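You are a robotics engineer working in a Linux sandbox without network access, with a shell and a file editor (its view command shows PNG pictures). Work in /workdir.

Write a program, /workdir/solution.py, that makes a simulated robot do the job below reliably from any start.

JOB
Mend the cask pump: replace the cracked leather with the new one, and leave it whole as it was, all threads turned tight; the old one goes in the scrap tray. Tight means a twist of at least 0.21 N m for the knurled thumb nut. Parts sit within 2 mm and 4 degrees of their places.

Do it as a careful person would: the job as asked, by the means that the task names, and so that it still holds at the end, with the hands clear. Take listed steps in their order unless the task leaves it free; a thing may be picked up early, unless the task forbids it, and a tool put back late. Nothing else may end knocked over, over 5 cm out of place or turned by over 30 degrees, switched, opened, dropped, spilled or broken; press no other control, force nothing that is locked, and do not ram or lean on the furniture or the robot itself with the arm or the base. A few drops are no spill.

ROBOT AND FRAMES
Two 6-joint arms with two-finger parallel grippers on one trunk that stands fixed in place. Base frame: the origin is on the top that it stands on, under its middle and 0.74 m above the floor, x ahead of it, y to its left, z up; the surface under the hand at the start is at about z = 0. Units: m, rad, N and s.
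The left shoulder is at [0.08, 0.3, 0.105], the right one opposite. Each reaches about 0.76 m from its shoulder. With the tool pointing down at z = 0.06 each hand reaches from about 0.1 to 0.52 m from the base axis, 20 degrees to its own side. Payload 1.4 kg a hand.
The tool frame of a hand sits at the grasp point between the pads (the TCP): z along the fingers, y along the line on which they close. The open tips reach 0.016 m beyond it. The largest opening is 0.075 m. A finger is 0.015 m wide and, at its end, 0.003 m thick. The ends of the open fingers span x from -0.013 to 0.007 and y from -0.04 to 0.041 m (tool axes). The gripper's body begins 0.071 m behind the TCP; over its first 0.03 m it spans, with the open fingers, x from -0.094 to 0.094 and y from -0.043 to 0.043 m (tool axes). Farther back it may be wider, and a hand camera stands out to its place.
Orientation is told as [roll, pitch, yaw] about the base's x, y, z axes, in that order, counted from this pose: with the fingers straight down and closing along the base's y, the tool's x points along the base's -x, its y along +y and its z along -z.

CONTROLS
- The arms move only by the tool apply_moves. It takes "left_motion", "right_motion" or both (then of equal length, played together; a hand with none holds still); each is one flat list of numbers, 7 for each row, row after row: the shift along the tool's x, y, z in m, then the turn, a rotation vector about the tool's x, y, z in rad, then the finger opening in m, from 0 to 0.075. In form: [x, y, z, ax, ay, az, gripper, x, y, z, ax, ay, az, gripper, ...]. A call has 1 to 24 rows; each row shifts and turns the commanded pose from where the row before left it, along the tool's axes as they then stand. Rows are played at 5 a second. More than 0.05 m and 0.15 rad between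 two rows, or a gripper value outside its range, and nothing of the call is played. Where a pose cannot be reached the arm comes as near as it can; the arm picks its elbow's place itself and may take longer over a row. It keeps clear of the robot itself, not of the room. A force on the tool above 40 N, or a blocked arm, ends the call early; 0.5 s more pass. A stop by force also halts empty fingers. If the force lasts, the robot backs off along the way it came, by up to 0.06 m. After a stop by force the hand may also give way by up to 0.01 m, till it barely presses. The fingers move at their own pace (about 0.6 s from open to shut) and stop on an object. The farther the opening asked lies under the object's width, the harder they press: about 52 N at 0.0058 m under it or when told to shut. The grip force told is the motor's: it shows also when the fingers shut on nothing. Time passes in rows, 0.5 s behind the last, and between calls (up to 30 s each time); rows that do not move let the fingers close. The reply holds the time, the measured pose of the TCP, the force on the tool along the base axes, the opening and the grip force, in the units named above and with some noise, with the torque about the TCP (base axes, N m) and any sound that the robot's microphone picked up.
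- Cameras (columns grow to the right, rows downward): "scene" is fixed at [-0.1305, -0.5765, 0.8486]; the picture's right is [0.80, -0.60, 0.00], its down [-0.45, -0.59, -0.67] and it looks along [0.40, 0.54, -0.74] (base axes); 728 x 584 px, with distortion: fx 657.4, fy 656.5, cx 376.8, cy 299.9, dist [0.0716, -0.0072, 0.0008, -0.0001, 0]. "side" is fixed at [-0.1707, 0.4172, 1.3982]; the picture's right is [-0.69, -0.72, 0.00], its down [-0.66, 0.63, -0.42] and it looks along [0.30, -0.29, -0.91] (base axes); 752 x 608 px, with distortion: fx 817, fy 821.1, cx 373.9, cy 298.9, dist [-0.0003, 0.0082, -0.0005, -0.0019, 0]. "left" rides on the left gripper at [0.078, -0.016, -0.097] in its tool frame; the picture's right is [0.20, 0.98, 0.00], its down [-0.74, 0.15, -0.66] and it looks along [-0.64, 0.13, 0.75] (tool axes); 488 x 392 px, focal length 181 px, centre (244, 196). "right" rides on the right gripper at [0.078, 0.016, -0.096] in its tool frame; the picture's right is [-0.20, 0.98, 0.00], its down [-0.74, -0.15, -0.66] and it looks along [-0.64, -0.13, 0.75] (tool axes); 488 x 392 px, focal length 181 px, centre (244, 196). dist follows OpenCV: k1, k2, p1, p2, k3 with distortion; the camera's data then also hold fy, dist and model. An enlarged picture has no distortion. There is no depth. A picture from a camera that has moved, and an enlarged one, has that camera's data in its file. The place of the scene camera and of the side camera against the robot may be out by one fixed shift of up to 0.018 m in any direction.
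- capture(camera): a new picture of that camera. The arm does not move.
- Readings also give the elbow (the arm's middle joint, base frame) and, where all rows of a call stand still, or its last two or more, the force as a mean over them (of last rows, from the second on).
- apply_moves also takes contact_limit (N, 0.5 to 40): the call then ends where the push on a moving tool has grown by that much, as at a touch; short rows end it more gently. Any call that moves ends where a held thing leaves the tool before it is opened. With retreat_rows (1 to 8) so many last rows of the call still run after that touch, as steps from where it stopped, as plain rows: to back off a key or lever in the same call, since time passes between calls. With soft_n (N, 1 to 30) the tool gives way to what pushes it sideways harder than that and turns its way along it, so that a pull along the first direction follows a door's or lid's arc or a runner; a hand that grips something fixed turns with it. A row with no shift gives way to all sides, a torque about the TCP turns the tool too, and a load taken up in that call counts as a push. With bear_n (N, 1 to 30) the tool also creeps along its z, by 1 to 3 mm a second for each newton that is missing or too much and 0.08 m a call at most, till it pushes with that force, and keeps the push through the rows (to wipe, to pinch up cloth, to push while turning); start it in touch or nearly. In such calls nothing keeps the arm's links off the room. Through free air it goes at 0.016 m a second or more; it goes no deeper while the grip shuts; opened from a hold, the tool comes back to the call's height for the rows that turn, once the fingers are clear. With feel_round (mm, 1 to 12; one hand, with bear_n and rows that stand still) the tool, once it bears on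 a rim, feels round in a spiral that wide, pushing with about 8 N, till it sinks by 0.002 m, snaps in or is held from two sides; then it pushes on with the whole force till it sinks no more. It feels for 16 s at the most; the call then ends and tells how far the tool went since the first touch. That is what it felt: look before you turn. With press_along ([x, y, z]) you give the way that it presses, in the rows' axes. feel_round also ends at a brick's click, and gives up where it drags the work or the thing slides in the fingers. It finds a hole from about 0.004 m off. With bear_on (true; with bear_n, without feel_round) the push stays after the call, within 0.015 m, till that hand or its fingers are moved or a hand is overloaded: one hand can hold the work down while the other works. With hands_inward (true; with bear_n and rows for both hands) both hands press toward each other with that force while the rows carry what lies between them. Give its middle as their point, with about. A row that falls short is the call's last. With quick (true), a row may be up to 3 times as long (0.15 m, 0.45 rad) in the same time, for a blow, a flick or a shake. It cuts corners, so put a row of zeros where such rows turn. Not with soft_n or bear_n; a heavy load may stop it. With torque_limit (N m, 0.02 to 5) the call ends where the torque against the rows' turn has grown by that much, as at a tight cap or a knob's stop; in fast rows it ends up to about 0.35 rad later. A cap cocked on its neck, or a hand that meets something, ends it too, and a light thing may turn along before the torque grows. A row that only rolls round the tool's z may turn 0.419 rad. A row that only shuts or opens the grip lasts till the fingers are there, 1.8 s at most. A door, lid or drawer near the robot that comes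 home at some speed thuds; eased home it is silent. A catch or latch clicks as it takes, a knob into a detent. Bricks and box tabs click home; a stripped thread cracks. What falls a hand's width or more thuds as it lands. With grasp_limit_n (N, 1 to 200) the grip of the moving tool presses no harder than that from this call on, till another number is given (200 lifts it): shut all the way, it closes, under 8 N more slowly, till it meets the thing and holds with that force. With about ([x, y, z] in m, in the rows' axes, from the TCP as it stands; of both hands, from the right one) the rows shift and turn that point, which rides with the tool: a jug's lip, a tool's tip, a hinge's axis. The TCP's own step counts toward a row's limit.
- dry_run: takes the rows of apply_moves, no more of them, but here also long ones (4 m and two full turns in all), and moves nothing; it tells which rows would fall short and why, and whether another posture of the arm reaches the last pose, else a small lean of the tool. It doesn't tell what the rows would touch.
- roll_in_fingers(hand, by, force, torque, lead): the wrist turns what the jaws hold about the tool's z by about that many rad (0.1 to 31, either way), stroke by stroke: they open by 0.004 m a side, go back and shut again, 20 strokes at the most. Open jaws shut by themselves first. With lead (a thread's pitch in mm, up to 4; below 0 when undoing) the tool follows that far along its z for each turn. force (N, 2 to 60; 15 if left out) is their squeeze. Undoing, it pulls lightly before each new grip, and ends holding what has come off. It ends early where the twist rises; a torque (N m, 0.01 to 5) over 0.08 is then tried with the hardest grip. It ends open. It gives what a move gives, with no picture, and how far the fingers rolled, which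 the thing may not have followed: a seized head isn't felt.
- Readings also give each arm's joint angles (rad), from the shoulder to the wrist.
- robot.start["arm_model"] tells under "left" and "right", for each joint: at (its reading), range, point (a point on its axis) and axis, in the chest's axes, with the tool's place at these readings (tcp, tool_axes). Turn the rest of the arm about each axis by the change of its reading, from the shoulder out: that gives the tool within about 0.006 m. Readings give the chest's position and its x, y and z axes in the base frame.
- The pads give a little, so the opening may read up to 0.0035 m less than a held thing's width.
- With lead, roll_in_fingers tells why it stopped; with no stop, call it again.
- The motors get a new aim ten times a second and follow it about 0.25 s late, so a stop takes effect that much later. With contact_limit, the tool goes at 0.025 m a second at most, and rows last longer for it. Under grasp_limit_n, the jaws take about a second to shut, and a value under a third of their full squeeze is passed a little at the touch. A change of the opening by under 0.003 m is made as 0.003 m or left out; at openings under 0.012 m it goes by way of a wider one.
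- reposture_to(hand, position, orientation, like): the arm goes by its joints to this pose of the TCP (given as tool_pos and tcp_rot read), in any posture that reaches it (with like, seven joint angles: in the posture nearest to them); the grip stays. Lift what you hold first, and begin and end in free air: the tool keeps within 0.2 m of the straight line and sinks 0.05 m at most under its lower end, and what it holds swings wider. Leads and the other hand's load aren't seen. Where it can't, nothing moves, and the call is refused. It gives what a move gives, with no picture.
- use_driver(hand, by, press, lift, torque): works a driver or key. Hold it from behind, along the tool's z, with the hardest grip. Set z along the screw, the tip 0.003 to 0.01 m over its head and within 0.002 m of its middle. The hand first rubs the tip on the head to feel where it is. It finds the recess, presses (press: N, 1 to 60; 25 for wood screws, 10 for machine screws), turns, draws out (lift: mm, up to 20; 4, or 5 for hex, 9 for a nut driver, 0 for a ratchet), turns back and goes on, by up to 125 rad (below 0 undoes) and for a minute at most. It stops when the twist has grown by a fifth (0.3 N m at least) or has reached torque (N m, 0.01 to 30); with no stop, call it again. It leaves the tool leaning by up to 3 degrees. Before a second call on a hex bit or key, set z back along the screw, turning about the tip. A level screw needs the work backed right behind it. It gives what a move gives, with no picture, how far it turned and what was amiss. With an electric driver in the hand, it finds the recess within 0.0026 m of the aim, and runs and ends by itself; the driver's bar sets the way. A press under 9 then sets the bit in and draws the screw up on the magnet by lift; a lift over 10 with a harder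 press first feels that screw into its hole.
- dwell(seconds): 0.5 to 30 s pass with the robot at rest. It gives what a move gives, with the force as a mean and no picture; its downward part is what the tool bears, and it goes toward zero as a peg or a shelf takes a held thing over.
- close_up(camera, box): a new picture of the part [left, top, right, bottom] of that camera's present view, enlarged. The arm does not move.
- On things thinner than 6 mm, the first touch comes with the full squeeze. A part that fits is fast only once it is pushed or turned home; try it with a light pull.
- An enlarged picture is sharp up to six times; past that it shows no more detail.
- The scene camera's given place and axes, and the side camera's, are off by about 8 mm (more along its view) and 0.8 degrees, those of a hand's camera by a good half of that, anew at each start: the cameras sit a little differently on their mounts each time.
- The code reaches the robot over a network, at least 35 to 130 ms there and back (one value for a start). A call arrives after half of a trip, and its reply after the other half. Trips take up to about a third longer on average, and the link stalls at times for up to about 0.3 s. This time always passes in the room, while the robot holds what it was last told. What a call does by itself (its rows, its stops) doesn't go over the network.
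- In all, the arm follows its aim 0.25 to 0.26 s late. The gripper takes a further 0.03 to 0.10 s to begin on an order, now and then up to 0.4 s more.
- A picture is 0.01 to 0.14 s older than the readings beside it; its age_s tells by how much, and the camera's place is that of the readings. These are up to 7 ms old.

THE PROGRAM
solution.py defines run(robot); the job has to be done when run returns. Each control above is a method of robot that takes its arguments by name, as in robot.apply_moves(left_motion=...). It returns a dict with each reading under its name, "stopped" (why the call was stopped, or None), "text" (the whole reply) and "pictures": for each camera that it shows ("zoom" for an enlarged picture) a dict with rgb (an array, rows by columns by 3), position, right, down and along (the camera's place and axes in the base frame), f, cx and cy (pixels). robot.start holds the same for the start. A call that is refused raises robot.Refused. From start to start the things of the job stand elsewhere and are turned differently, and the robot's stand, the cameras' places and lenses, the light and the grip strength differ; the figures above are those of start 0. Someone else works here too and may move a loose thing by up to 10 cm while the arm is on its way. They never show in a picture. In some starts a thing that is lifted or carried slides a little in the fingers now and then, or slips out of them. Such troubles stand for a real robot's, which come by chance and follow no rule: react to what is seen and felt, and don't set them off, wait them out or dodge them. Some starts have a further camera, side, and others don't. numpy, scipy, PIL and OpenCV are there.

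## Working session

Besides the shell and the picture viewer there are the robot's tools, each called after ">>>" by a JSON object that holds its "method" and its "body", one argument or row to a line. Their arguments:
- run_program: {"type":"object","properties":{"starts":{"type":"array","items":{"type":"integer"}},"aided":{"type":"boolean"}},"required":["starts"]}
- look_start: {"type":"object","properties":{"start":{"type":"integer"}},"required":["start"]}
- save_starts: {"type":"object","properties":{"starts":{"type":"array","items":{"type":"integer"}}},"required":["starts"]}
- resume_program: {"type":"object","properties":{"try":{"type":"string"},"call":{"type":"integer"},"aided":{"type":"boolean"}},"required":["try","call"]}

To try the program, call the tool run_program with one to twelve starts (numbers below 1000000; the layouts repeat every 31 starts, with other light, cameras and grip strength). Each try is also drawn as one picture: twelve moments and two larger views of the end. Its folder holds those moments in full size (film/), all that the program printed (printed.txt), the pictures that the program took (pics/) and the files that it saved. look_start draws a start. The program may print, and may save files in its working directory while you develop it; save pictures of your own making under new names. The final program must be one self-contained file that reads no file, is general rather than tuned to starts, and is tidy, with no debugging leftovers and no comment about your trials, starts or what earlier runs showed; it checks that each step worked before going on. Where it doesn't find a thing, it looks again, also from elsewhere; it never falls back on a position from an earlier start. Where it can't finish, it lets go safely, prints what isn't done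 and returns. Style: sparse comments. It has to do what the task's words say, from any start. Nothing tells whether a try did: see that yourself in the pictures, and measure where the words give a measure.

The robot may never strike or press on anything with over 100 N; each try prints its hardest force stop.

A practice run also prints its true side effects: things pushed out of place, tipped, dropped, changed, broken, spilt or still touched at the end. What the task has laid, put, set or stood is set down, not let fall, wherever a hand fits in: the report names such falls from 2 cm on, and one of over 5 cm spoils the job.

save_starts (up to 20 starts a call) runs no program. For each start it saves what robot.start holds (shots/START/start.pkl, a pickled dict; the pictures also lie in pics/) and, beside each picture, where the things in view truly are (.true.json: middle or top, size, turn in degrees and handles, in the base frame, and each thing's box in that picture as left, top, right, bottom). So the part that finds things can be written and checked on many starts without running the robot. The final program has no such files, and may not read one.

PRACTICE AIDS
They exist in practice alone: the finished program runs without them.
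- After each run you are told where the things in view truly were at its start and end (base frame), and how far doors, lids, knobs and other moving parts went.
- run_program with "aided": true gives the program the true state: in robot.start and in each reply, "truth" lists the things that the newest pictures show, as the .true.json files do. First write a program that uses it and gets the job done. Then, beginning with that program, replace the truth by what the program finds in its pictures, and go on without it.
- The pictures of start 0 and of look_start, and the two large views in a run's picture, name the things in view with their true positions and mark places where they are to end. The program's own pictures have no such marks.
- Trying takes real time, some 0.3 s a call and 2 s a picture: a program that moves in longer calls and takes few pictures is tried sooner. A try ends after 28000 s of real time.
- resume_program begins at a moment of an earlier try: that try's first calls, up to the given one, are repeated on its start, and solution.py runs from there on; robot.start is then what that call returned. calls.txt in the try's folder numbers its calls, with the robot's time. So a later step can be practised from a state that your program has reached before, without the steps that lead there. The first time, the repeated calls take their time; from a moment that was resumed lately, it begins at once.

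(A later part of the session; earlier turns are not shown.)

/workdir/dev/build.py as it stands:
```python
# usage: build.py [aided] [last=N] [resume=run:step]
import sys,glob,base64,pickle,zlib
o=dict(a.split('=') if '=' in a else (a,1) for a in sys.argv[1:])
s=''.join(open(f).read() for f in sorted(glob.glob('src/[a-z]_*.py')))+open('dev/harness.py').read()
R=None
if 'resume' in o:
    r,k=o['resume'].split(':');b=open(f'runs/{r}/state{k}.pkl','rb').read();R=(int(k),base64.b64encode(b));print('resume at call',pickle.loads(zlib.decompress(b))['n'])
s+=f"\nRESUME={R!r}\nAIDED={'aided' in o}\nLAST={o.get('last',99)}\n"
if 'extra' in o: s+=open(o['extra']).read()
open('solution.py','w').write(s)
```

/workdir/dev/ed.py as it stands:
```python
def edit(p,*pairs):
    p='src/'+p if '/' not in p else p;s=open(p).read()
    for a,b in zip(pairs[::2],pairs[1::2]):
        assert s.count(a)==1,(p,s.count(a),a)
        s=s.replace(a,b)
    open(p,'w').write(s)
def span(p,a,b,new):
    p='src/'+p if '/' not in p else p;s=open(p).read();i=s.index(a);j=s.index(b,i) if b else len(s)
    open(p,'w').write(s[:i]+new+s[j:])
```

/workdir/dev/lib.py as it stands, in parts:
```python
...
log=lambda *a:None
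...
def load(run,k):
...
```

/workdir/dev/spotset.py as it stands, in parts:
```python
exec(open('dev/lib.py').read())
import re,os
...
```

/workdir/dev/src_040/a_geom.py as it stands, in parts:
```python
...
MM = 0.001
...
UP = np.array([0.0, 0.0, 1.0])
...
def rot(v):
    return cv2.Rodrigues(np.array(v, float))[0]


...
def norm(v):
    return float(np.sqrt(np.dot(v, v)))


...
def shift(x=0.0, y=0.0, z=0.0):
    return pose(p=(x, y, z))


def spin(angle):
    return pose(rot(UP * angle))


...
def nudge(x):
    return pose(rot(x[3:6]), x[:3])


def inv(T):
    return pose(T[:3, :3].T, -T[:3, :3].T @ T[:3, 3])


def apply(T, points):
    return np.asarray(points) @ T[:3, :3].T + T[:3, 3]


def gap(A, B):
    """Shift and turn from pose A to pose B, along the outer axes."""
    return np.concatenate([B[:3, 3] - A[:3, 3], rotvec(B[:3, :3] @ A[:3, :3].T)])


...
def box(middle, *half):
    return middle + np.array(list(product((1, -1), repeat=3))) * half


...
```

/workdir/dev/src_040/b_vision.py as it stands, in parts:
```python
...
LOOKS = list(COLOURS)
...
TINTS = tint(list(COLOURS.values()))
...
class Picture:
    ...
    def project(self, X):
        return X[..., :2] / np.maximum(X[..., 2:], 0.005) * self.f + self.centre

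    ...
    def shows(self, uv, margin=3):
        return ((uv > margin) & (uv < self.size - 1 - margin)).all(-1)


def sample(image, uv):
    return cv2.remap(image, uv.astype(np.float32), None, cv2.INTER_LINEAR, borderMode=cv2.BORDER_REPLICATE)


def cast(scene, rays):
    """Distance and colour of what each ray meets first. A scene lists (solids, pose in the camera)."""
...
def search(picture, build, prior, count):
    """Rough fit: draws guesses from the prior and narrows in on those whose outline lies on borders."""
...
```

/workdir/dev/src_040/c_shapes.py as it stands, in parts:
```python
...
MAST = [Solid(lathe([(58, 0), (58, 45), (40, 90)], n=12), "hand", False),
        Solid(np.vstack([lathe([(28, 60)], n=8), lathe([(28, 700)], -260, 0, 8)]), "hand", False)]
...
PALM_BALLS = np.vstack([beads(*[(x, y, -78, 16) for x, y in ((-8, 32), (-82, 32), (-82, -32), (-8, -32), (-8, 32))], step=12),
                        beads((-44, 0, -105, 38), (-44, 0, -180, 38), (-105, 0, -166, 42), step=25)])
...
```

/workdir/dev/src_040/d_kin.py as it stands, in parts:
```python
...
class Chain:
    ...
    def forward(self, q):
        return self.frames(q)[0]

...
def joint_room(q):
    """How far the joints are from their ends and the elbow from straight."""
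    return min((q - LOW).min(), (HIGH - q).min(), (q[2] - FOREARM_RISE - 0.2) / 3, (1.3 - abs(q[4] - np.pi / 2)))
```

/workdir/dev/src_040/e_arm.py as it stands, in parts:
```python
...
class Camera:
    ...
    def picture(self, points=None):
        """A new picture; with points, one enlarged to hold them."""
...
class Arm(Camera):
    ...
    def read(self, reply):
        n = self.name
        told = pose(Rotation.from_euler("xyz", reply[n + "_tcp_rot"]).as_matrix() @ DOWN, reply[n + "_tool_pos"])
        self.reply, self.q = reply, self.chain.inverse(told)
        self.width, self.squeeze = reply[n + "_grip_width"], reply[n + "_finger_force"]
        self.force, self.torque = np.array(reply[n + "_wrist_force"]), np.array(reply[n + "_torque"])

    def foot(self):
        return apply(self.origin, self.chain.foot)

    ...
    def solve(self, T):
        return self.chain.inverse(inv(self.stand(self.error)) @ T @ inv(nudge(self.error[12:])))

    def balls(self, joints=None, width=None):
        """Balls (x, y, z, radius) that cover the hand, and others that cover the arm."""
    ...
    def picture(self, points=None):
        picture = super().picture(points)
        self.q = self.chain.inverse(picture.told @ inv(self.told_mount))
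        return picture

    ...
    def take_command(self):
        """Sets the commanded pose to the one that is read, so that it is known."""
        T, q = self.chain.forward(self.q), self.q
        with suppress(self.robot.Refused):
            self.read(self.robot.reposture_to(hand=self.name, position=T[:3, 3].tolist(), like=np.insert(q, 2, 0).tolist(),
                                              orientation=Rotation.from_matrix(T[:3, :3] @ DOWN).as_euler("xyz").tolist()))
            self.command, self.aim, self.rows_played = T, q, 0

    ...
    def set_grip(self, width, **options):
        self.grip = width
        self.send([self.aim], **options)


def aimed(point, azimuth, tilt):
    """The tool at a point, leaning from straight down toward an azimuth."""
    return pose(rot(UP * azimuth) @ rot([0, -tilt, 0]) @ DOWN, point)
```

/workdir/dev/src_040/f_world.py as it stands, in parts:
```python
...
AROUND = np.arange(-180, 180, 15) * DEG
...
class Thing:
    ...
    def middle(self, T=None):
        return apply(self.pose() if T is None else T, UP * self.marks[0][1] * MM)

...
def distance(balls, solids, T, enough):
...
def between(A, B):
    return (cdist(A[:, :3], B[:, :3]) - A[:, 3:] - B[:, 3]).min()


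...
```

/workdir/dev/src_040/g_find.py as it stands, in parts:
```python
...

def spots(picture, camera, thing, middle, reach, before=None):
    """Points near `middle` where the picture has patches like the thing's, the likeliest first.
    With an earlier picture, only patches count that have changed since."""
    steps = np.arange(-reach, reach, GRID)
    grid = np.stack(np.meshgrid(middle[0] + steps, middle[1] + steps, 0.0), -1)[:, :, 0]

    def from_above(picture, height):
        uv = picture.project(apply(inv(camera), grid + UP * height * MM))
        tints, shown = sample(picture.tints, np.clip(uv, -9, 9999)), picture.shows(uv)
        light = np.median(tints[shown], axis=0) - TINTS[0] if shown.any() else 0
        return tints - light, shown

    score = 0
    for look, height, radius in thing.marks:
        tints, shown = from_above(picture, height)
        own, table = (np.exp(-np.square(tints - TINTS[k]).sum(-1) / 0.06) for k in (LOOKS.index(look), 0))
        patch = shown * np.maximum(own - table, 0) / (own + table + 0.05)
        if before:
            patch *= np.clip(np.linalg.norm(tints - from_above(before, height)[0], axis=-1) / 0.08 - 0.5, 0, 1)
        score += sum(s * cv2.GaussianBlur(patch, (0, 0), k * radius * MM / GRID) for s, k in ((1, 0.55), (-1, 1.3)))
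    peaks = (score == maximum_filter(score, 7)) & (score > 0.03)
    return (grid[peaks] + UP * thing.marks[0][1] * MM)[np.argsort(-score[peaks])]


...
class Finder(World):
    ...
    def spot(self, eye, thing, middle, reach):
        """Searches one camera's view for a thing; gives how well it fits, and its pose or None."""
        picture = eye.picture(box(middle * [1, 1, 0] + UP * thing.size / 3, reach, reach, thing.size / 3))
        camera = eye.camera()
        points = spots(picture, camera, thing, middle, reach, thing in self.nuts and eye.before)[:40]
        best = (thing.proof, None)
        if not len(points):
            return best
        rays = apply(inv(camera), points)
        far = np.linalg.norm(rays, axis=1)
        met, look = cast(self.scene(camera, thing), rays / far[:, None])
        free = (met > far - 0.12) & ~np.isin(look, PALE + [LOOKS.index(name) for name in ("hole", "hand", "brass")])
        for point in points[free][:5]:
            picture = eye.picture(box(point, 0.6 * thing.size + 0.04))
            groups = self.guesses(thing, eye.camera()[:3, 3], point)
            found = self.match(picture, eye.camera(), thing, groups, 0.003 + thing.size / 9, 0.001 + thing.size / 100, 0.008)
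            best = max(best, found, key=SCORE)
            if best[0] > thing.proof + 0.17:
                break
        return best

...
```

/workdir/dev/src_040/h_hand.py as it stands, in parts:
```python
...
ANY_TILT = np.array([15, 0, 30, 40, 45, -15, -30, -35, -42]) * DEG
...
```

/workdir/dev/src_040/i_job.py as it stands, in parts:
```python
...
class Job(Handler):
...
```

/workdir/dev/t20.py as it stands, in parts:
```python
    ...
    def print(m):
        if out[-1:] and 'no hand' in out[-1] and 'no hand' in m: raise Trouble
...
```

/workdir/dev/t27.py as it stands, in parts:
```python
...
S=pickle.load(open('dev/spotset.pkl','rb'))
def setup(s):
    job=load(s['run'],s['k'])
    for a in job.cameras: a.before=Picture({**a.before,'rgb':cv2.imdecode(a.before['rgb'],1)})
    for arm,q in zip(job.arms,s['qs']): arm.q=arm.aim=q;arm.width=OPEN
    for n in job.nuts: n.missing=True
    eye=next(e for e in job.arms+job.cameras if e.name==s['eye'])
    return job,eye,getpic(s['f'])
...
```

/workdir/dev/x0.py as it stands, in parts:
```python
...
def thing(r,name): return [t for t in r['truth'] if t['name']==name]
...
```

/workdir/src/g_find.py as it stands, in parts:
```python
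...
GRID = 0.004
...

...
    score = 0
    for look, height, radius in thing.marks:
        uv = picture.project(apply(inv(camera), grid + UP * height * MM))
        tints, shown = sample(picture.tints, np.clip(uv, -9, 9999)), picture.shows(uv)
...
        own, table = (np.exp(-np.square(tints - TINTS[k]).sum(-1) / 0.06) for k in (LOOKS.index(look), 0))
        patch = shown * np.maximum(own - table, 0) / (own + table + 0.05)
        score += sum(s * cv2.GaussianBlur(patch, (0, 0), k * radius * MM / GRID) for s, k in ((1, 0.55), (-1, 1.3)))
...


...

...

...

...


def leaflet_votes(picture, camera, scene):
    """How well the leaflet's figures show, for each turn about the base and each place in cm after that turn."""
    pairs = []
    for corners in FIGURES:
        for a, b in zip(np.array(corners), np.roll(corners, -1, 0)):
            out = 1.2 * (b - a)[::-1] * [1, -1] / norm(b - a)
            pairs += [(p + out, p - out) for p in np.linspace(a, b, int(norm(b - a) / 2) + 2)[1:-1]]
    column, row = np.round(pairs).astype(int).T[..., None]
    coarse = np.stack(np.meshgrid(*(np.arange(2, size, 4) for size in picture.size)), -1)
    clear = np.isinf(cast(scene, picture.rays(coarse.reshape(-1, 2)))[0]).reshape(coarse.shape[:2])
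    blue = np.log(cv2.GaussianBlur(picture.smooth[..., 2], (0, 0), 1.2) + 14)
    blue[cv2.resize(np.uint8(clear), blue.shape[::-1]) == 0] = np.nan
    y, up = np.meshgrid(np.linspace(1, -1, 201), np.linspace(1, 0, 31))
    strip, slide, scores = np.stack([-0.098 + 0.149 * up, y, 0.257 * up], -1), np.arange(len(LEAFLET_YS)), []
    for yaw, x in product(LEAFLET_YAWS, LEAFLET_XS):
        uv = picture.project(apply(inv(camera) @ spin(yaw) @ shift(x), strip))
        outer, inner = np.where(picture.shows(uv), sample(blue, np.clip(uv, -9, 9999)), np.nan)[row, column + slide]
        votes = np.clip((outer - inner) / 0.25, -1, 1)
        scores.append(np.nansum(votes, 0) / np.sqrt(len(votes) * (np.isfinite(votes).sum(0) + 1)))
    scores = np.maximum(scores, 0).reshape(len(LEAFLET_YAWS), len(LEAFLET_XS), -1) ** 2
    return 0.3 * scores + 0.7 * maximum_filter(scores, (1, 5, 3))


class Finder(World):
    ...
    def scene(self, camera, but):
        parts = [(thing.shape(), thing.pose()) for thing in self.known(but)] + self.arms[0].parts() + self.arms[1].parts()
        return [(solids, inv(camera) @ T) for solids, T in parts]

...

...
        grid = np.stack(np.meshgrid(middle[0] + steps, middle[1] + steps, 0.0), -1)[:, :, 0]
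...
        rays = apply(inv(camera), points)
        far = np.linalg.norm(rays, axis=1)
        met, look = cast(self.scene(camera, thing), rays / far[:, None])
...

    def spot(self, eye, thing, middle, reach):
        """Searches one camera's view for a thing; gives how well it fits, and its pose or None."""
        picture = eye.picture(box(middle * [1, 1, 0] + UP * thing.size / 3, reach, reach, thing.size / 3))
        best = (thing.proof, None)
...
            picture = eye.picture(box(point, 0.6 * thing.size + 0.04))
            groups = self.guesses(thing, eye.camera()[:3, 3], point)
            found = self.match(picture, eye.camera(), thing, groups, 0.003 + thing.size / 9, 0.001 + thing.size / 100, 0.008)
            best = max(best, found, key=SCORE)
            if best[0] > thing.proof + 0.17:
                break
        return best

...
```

View /workdir/dev/m.png

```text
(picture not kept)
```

```bash
cd /workdir && python - <<'E'
exec(open('dev/ed.py').read())
span('g_find.py','def spots(picture','def leaflet_votes','''def patches(picture, camera, thing, grid):
    """For each point of a grid on the table, how much the picture has patches of the thing's colours above it."""
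    score = 0
    for look, height, radius in thing.marks:
        uv = picture.project(apply(inv(camera), grid + UP * height * MM))
        tints, shown = sample(picture.tints, np.clip(uv, -9, 9999)), picture.shows(uv)
        tints -= np.median(tints[shown], axis=0) - TINTS[0] if shown.any() else 0
        own, table = (np.exp(-np.square(tints - TINTS[k]).sum(-1) / 0.06) for k in (LOOKS.index(look), 0))
        patch = shown * np.maximum(own - table, 0) / (own + table + 0.05)
        score += sum(s * cv2.GaussianBlur(patch, (0, 0), k * radius * MM / GRID) for s, k in ((1, 0.55), (-1, 1.3)))
    return score


def blobs(picture, camera, thing, grid, before=None):
    """Likewise for a mirroring thing: how much a round patch stands out, and differs from an earlier picture."""
    _, height, radius = thing.marks[0]
    X = apply(inv(camera), grid + UP * height * MM)
    across = np.cross(X, [0, 1, 0])
    axes = [v / np.linalg.norm(v, axis=-1, keepdims=True) * radius * MM for v in (across, np.cross(X, across))]

    def spokes(picture):
        uv, *ends = (np.float32(np.clip(picture.project(X + v), -99, 9999)) for v in (0, *axes))
        image = np.log(picture.smooth + 14)
        image -= np.median(sample(image, uv)[picture.shows(uv) & shown], axis=0)
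        for angle in AROUND[::2]:
            way = np.cos(angle) * (ends[0] - uv) + np.sin(angle) * (ends[1] - uv)
            yield np.array([sample(image, uv + k * way) for k in (0.5, 0.7, 0.9, 1.4, 1.7)])

    def step(a, b):
        return np.abs(a - b).max(-1)

    shown = picture.shows(picture.project(X))
    if not shown.any():
        return shown * 0.0
    rim = change = 0
    for now, then in zip(spokes(picture), spokes(before or picture)):
        rim += np.clip((step(now[:3], now[3]).max(0) - step(now[3], now[4])) / 0.15, -0.5, 1) / 12
        change += np.clip((step(now[:3], then[:3]).mean(0) - step(now[4], then[4])) / 0.12, -0.5, 1) / 12
    known = before.shows(before.project(X)) if before else False
    return shown * np.maximum(rim, 0) * np.where(known, 0.2 + np.maximum(change, 0), 0.7)


''')
edit('g_find.py','''    def spot(self, eye, thing, middle, reach):
''','''    def spots(self, eye, picture, thing, middle, reach):
        """Points near `middle` where the picture may show the thing, the likeliest first."""
        steps, camera = np.arange(-reach, reach, GRID), eye.camera()
        grid = np.stack(np.meshgrid(middle[0] + steps, middle[1] + steps, 0.0), -1)[:, :, 0]
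        score = blobs(picture, camera, thing, grid, eye.before) if thing in self.nuts else patches(picture, camera, thing, grid)
        peaks = (score == maximum_filter(score, 9)) & (score > 0.03)
        points, score = grid[peaks] + UP * thing.marks[0][1] * MM, score[peaks]
        rays = apply(inv(camera), points)
        far = np.linalg.norm(rays, axis=1)
        met, look = cast(self.scene(camera, thing), rays / far[:, None])
        rough, alike = (np.isin(look, [LOOKS.index(name) for name in names])
                        for names in (("hand", "paper"), ("steel", "steel face", "hole", "brass")))
        score *= np.where(rough, 0.6 if eye.before else 0.3, ~alike & (met > far - 0.12))
        return points[np.argsort(-score)[:np.count_nonzero(score)]]

    def spot(self, eye, thing, middle, reach):
''')
span('g_find.py','''        camera = eye.camera()
        points = spots(''','''            picture = eye.picture(box(point, 0.6''','''        best = (thing.proof, None)
        for point in self.spots(eye, picture, thing, middle, reach)[:4 + self.mishaps]:
''')
E
export OMP_NUM_THREADS=1 OPENBLAS_NUM_THREADS=1; time python dev/t27.py
```

```text
fixed 140 [75, 86, 92, 97, 105, 109, 120]
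hand 118 [33, 39, 43, 56, 69, 74, 95]
real	0m58.405s
user	1m50.790s
sys	0m2.071s
```

View /workdir/dev/m.png

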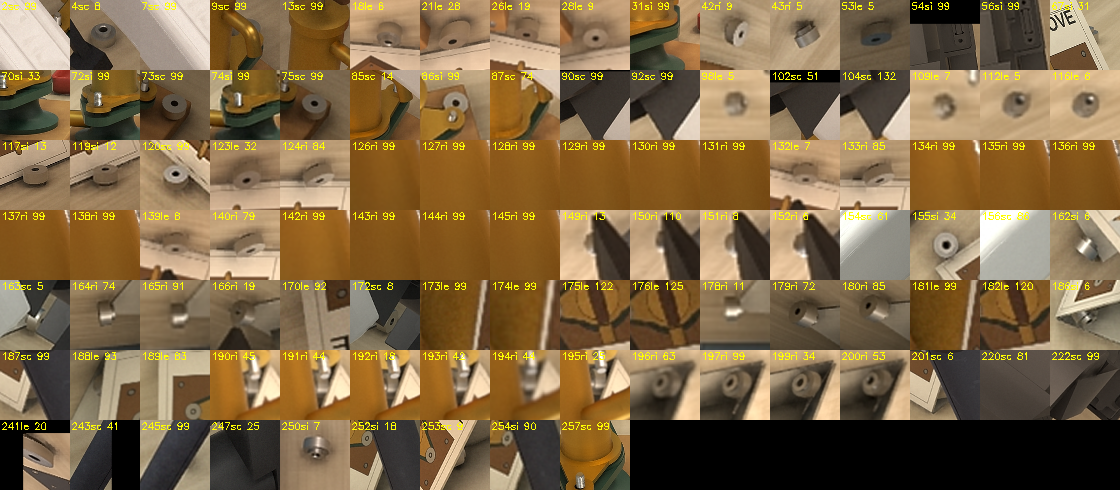

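```bash
cd /workdir && cat > dev/t28.py <<'E'
__name__='x';exec(open('dev/t27.py').read())
C=[]
for i in map(int,sys.argv[1:]):
    s=S[i];job,eye,pic=setup(s);P=job.spots(eye,pic,job.nuts[0],np.zeros(3),.45);im=pic.rgb[...,::-1].copy()
    for k,u in enumerate(pic.project(apply(inv(eye.camera()),P[:10]))): cv2.circle(im,tuple(u.astype(int).tolist()),11,(0,255,0),1);cv2.putText(im,str(k),tuple((u+9).astype(int).tolist()),0,.6,(0,255,0),2)
    cv2.circle(im,tuple(pic.project(apply(inv(eye.camera()),s['p'])).astype(int).tolist()),20,(0,0,255),2)
    C.append(cv2.resize(im,(500,400)))
cv2.imwrite('dev/m.png',np.vstack([np.hstack(C[i:i+3]) for i in range(0,len(C),3)]))
E
python dev/t28.py 117 120 155 109 123 164
```

```text
(no output)
```

View /workdir/dev/m.png

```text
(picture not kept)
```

```bash
cd /workdir && python - <<'E'
exec(open('dev/ed.py').read())
span('g_find.py','''    rim = change = 0
''','def leaflet_votes','''    rim = change = inside = 0
    for now, then in zip(spokes(picture), spokes(before or picture)):
        rim += np.clip((step(now[:3], now[3]).max(0) - 0.7 * step(now[3], now[4])) / 0.15, 0, 1) / 12
        change += np.clip((step(now[:3], then[:3]).mean(0) - 0.5 * step(now[4], then[4])) / 0.12, 0, 1) / 12
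        inside += now[:3].mean(0) / 12
    r, g, b = np.moveaxis(inside, -1, 0)
    coloured = sum(np.square(np.maximum(np.abs(value - usual) / span - 1, 0))
                   for value, usual, span in ((r - g, -0.05, 0.12), (g - b, -0.1, 0.18), (g, -0.15, 0.45)))
    known = before.shows(before.project(X)) if before else False
    return shown * rim ** 2 * np.exp(-2 * coloured) * np.where(known, 0.1 + change, 0.7)


''')
span('g_find.py','''        rough, alike = (np.isin''','''        return points[np.argsort(-score)[:np.count''','''        odds = {"hand": 0.4, "paper": 0.5, "steel": 0.4, "steel face": 0.1, "hole": 0.1, "brass": 0.1}
        score *= np.array([odds.get(name, 1) for name in LOOKS])[look] * np.where(met > far - 0.12, 1, 0.3)
''')
edit('g_find.py','points[np.argsort(-score)[:np.count_nonzero(score)]]','points[np.argsort(-score)[:(score > 0.03).sum()]]')
E
export OMP_NUM_THREADS=1 OPENBLAS_NUM_THREADS=1; time python dev/t27.py
```

```text
fixed 140 [76, 87, 91, 96, 102, 107, 116]
hand 118 [59, 68, 71, 73, 76, 83, 95]
real	1m1.045s
user	1m55.535s
sys	0m1.998s
```

View /workdir/dev/m.png

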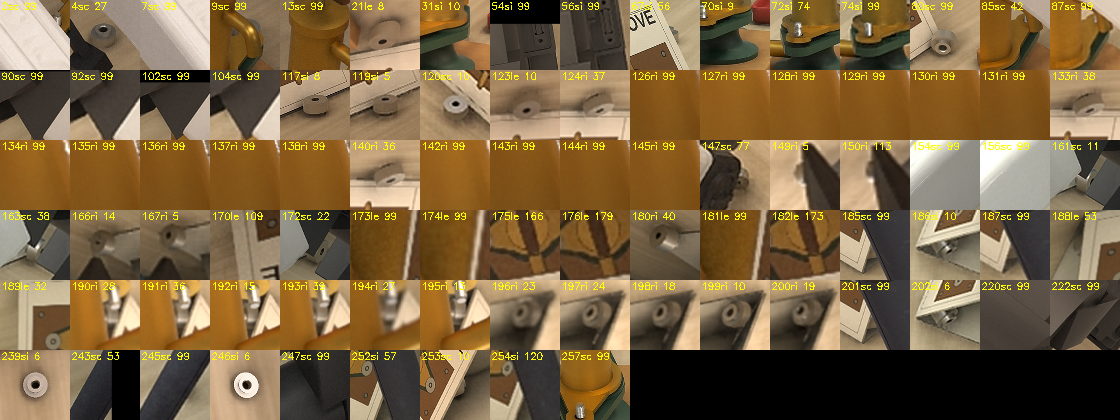

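```bash
cd /workdir && cat > dev/x24.py <<'E'
_steps=Job.steps
def x_steps(job):
    def probe():
        rng=np.random.default_rng(1);arm=job.arms[0];arm.set_grip(.041);arm.take_command();out=[]
        while len(out)<420:
            kind=[0,0,0,0,1,2][len(out)%6];c=[arm.foot(),arm.partner.foot(),job.mast.T[:3,3]][kind]
            p=c+rot(UP*rng.uniform(-1.6,1.6))[:,0]*rng.uniform(.05,[.25,.13,.15][kind])+UP*rng.uniform(.015,.06)
            q=arm.solve(aimed(p,rng.uniform(-3.2,3.2),rng.choice(ANY_TILT)))
            if joint_room(q)<.08: continue
            h,l=arm.balls(q);B=np.vstack([h,l[5:]])
            d=[between(h,l[:9]),between(B,np.vstack(arm.partner.balls())),distance(B,MAST,job.mast.T,.1)][kind]
            if not -.04<d<.03: continue
            path=arm.aim+(q-arm.aim)*(1-np.linspace(1,0,25)[1:,None]**2);C=arm.command;rows=[]
            for x in path:
                st=gap(np.eye(4),inv(C)@arm.chain.forward(x));C=C@nudge(st);rows+=[*st,.041]
            try: t=SPY.r.dry_run(left_motion=[float(v) for v in rows])['text']
            except SPY.Refused as e: t='REFUSED '+str(e)
            out.append((kind,path,t))
        pickle.dump(out,open('dry.pkl','wb'))
    return [job.stand_back,probe]
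Job.steps=x_steps
E
python dev/build.py extra=dev/x24.py
```

```text
(no output)
```

>>> {"method": "run_program", "body": {
  "starts": [85],
  "aided": true
}}

```text
start 85: the program ran to its end; ended at 72 s after 446 calls; force stops 0; side effects: none; picture: runs/042_start85/film.png
truly, at the start (base frame, m): new leather middle [0.142, 0.058, 0.01], turned 72.0 degrees; pump barrel middle [0.289, -0.05, 0.151], turned -90.0 degrees; knurled thumb nut middle [0.307, 0.014, 0.089], turned -90.0 degrees; knurled thumb nut middle [0.307, -0.114, 0.089], turned -90.0 degrees; scrap top [0.267, -0.32, 0.004], turned -90.0 degrees; scrap tray middle [0.267, -0.32, 0.011], turned -90.0 degrees; leaflet middle [0.517, 0.219, 0.133], turned -71.0 degrees
truly, at the end (base frame, m): new leather middle [0.142, 0.058, 0.01], turned 72.0 degrees; pump barrel middle [0.289, -0.05, 0.151], turned -90.0 degrees; knurled thumb nut middle [0.307, 0.014, 0.089], turned -90.0 degrees; knurled thumb nut middle [0.307, -0.114, 0.089], turned -90.0 degrees; scrap top [0.267, -0.32, 0.004], turned -90.0 degrees; scrap tray middle [0.267, -0.32, 0.011], turned -90.0 degrees; leaflet middle [0.517, 0.219, 0.133], turned -71.0 degrees
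ALL DONE
```

```bash
cd /workdir && cat > dev/t29.py <<'E'
exec(open('dev/lib.py').read())
import re,collections
D=pickle.load(open('runs/042_start85/dry.pkl','rb'))
print(collections.Counter(re.sub(r'[-\d.,]+ ?','',t)[:150] for _,_,t in D).most_common(5))
print([t for _,_,t in D if 'body' in t][0][:500])
job=load('042_start85',1);arm=job.arms[0];arm.width=arm.grip=.041
for kind in range(3):
    ok,bad=[],[]
    for k,path,t in D:
        if k!=kind or 'REFUSED' in t: continue
        m=re.search(r'rows? (\d+)',t) if 'body' in t or 'other arm' in t else None
        def d(q):
            h,l=arm.balls(q);B=np.vstack([h,l[5:]]);M=cdist(h[:,:3],l[:9,:3])-h[:,3:]-l[:9,3];i,j=np.unravel_index(M.argmin(),M.shape)
            return round(1000*[M.min(),between(B,np.vstack(arm.partner.balls())),distance(B,MAST,job.mast.T,.1)][kind]),int(i-len(h)),int(j)
        if m: bad.append(d(path[int(m[1])-1]))
        else: ok.append(min(map(d,path)))
    print(kind,len(ok),len(bad),'ok',sorted(ok)[:12],'\n bad',sorted(bad)[::-1][:30:2])
E
python dev/t29.py
```

```text
[("left hand would fall short: row (row : the arm would meet the robot's body; short by m and rad; no clear posture reaches the last pose from here)", 148), ('every row is in reach', 147), ("left hand would fall short: row (row : the arm would meet the robot's body; short by m and rad; no clear posture reaches the last pose from here; it d", 100), ('left hand would fall short: row (row : the arm would meet the other arm; short by m and rad; no clear posture reaches the last pose from here)', 13), ("left hand would fall short: row (row : the arm would meet the robot's body; short by m and rad; another posture of the arm reaches the last pose)", 5)]
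left hand would fall short: row 14, 15, 16, 17, 18, 19, 20 (row 14: the arm would meet the robot's body; short by 0.006 m and 0.0 rad; no clear posture reaches the last pose from here)
0 117 163 ok [(-23, -1, 4), (-21, -1, 4), (-18, -1, 4), (-15, -1, 3), (-14, -1, 4), (-12, -1, 4), (-9, -183, 2), (-9, -54, 2), (-8, -54, 2), (-8, -1, 3), (-6, -1, 3), (-6, -1, 3)] 
 bad [(33, -174, 2), (26, -1, 2), (24, -134, 2), (21, -1, 3), (21, -203, 2), (16, -1, 4), (16, -183, 2), (16, -202, 2), (12, -1, 4), (10, -1, 3), (9, -1, 3), (9, -185, 2), (7, -136, 2), (6, -133, 2), (5, -1, 4)]
1 7 63 ok [(-3, -171, 8), (-1, -1, 8), (6, -171, 8), (7, -171, 8), (9, -171, 8), (11, -171, 8), (25, -171, 8)] 
 bad [(41, -171, 8), (31, -171, 8), (30, -171, 7), (28, -171, 8), (27, -171, 8), (23, -171, 8), (22, -171, 8), (19, -171, 8), (16, -171, 8), (15, -171, 8), (14, -169, 8), (14, -171, 8), (12, -167, 8), (12, -171, 8), (11, -171, 8)]
2 23 47 ok [(-11, -171, 5), (-7, -1, 2), (-6, -171, 8), (-5, -167, 8), (-4, -168, 6), (-2, -167, 2), (-1, -167, 6), (1, -1, 2), (4, -167, 7), (4, -1, 2), (7, -188, 3), (7, -1, 4)] 
 bad [(7, -54, 2), (3, -167, 8), (-1, -171, 7), (-3, -169, 6), (-5, -167, 6), (-6, -1, 6), (-6, -133, 2), (-6, -171, 3), (-7, -1, 4), (-8, -1, 2), (-8, -167, 7), (-8, -201, 2), (-9, -1, 2), (-9, -171, 6), (-10, -1, 2)]
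```

```bash
cd /workdir && cat > dev/t30.py <<'E'
exec(open('dev/lib.py').read())
import re
from scipy.optimize import minimize
D=pickle.load(open('runs/042_start85/dry.pkl','rb'))
job=load('042_start85',1);arm=job.arms[0];arm.width=arm.grip=.041
nP=len(PALM_BALLS);ring=int((PALM_BALLS[:,3]<.02).sum());F=[];Y=[];W=[]
for k,path,t in D:
    if k or 'REFUSED' in t: continue
    m=re.search(r'rows? (\d+)',t) if 'body' in t else None
    for q,y in ([(path[int(m[1])-1],-1),(path[int(m[1])-2],1)] if m else [(path[-1],1)]):
        h,l=arm.balls(q);M=cdist(h[:,:3],l[:9,:3])-h[:,3:]-l[:9,3]
        if distance(np.vstack([h,l[5:]]),MAST,job.mast.T,.1)<.015: continue
        G=[slice(0,ring),slice(ring,nP),slice(nP,-8),slice(-8,-2),slice(-2,None)];K=[slice(0,1),slice(1,2),slice(2,3),slice(3,9)]
        F.append([[M[g,c].min()*1000 for c in K] for g in G]);Y.append(y);W.append(apply(inv(shift(*arm.foot())@spin(-q[0])),h[M.min(1).argmin(),:3])*1000)
F=np.array(F);Y=np.array(Y)
def d(x): return (F-x[:5,None]-x[5:]).min((1,2))
best=min((minimize(lambda x:np.logaddexp(0,-Y*d(x)/2).sum()+.002*x@x,np.random.normal(size=9)*10,method='Powell') for _ in range(6)),key=lambda r:r.fun)
x=best.x;print('ring,stem,finger,stalk,cam',x[:5],'col0,col1,shoulder,upper',x[5:],best.fun)
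print('bad',np.sort(d(x)[Y<0])[::-1][:20],'\nok',np.sort(d(x)[Y>0])[:20])
for i in np.flatnonzero((Y<0)&(d(x)>8)): print(W[i],np.unravel_index(F[i].argmin(),(5,4)))
E
python dev/t30.py
```

```text
ring,stem,finger,stalk,cam [13.3 21.1 10.7  0.   7.9] col0,col1,shoulder,upper [ -0.   10.7 -15.6 -21.8] 455.08037757298735
bad [28.8 27.4 27.2 25.6 25.6 25.3 24.  20.2 20.2 20.  18.9 18.8 18.7 18.6 17.9 17.9 15.9 15.8 15.  14.6] 
ok [-18.6 -11.8 -10.2  -9.8  -8.4  -7.4  -7.3  -7.3  -7.   -6.7  -6.5  -5.3  -5.   -4.8  -4.1  -4.   -3.8  -3.8  -3.5  -3.3]
[ 99.4 -17.5 118.8] (np.int64(0), np.int64(2))
[ 77.1 -34.5 198.6] (np.int64(4), np.int64(3))
[ 85.1 -53.7 163.9] (np.int64(4), np.int64(3))
[ 32.5  60.9 175.1] (np.int64(4), np.int64(3))
[ 96.2  -7.7 111.7] (np.int64(2), np.int64(2))
[ 57.3 -57.9 178.7] (np.int64(4), np.int64(3))
[ 76.4 -16.4  93.3] (np.int64(2), np.int64(2))
[ 82.3   2.9 111.2] (np.int64(2), np.int64(2))
[ 81.8   0.2 100.3] (np.int64(2), np.int64(2))
[ 90.4  26.6 102.8] (np.int64(0), np.int64(2))
[138.4 -23.4 112.7] (np.int64(1), np.int64(2))
[87.7 -2.4 83.3] (np.int64(2), np.int64(2))
[ 85.1 -51.1 160.5] (np.int64(4), np.int64(3))
[ 95.7  26.6 120.1] (np.int64(0), np.int64(2))
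[100.5  44.4  98.5] (np.int64(0), np.int64(2))
[101.3 -29.4  64.5] (np.int64(4), np.int64(2))
[ 95.3  31.3 106.3] (np.int64(0), np.int64(2))
[ 60.9 -42.3  88.7] (np.int64(2), np.int64(2))
[ 90.  -42.8 190.5] (np.int64(4), np.int64(3))
[118.8 -50.2 125. ] (np.int64(1), np.int64(2))
[ 86.3 -42.2 105.4] (np.int64(2), np.int64(2))
[ 62.7 -61.4 178.8] (np.int64(4), np.int64(3))
[ 68.2 -64.8 198.7] (np.int64(4), np.int64(3))
[ 90.9 -17.1  84.3] (np.int64(0), np.int64(2))
[103.9   1.5 107.1] (np.int64(0), np.int64(2))
[ 88.  -12.8  97.2] (np.int64(2), np.int64(2))
[ 90.5 -49.   88.7] (np.int64(0), np.int64(2))
```

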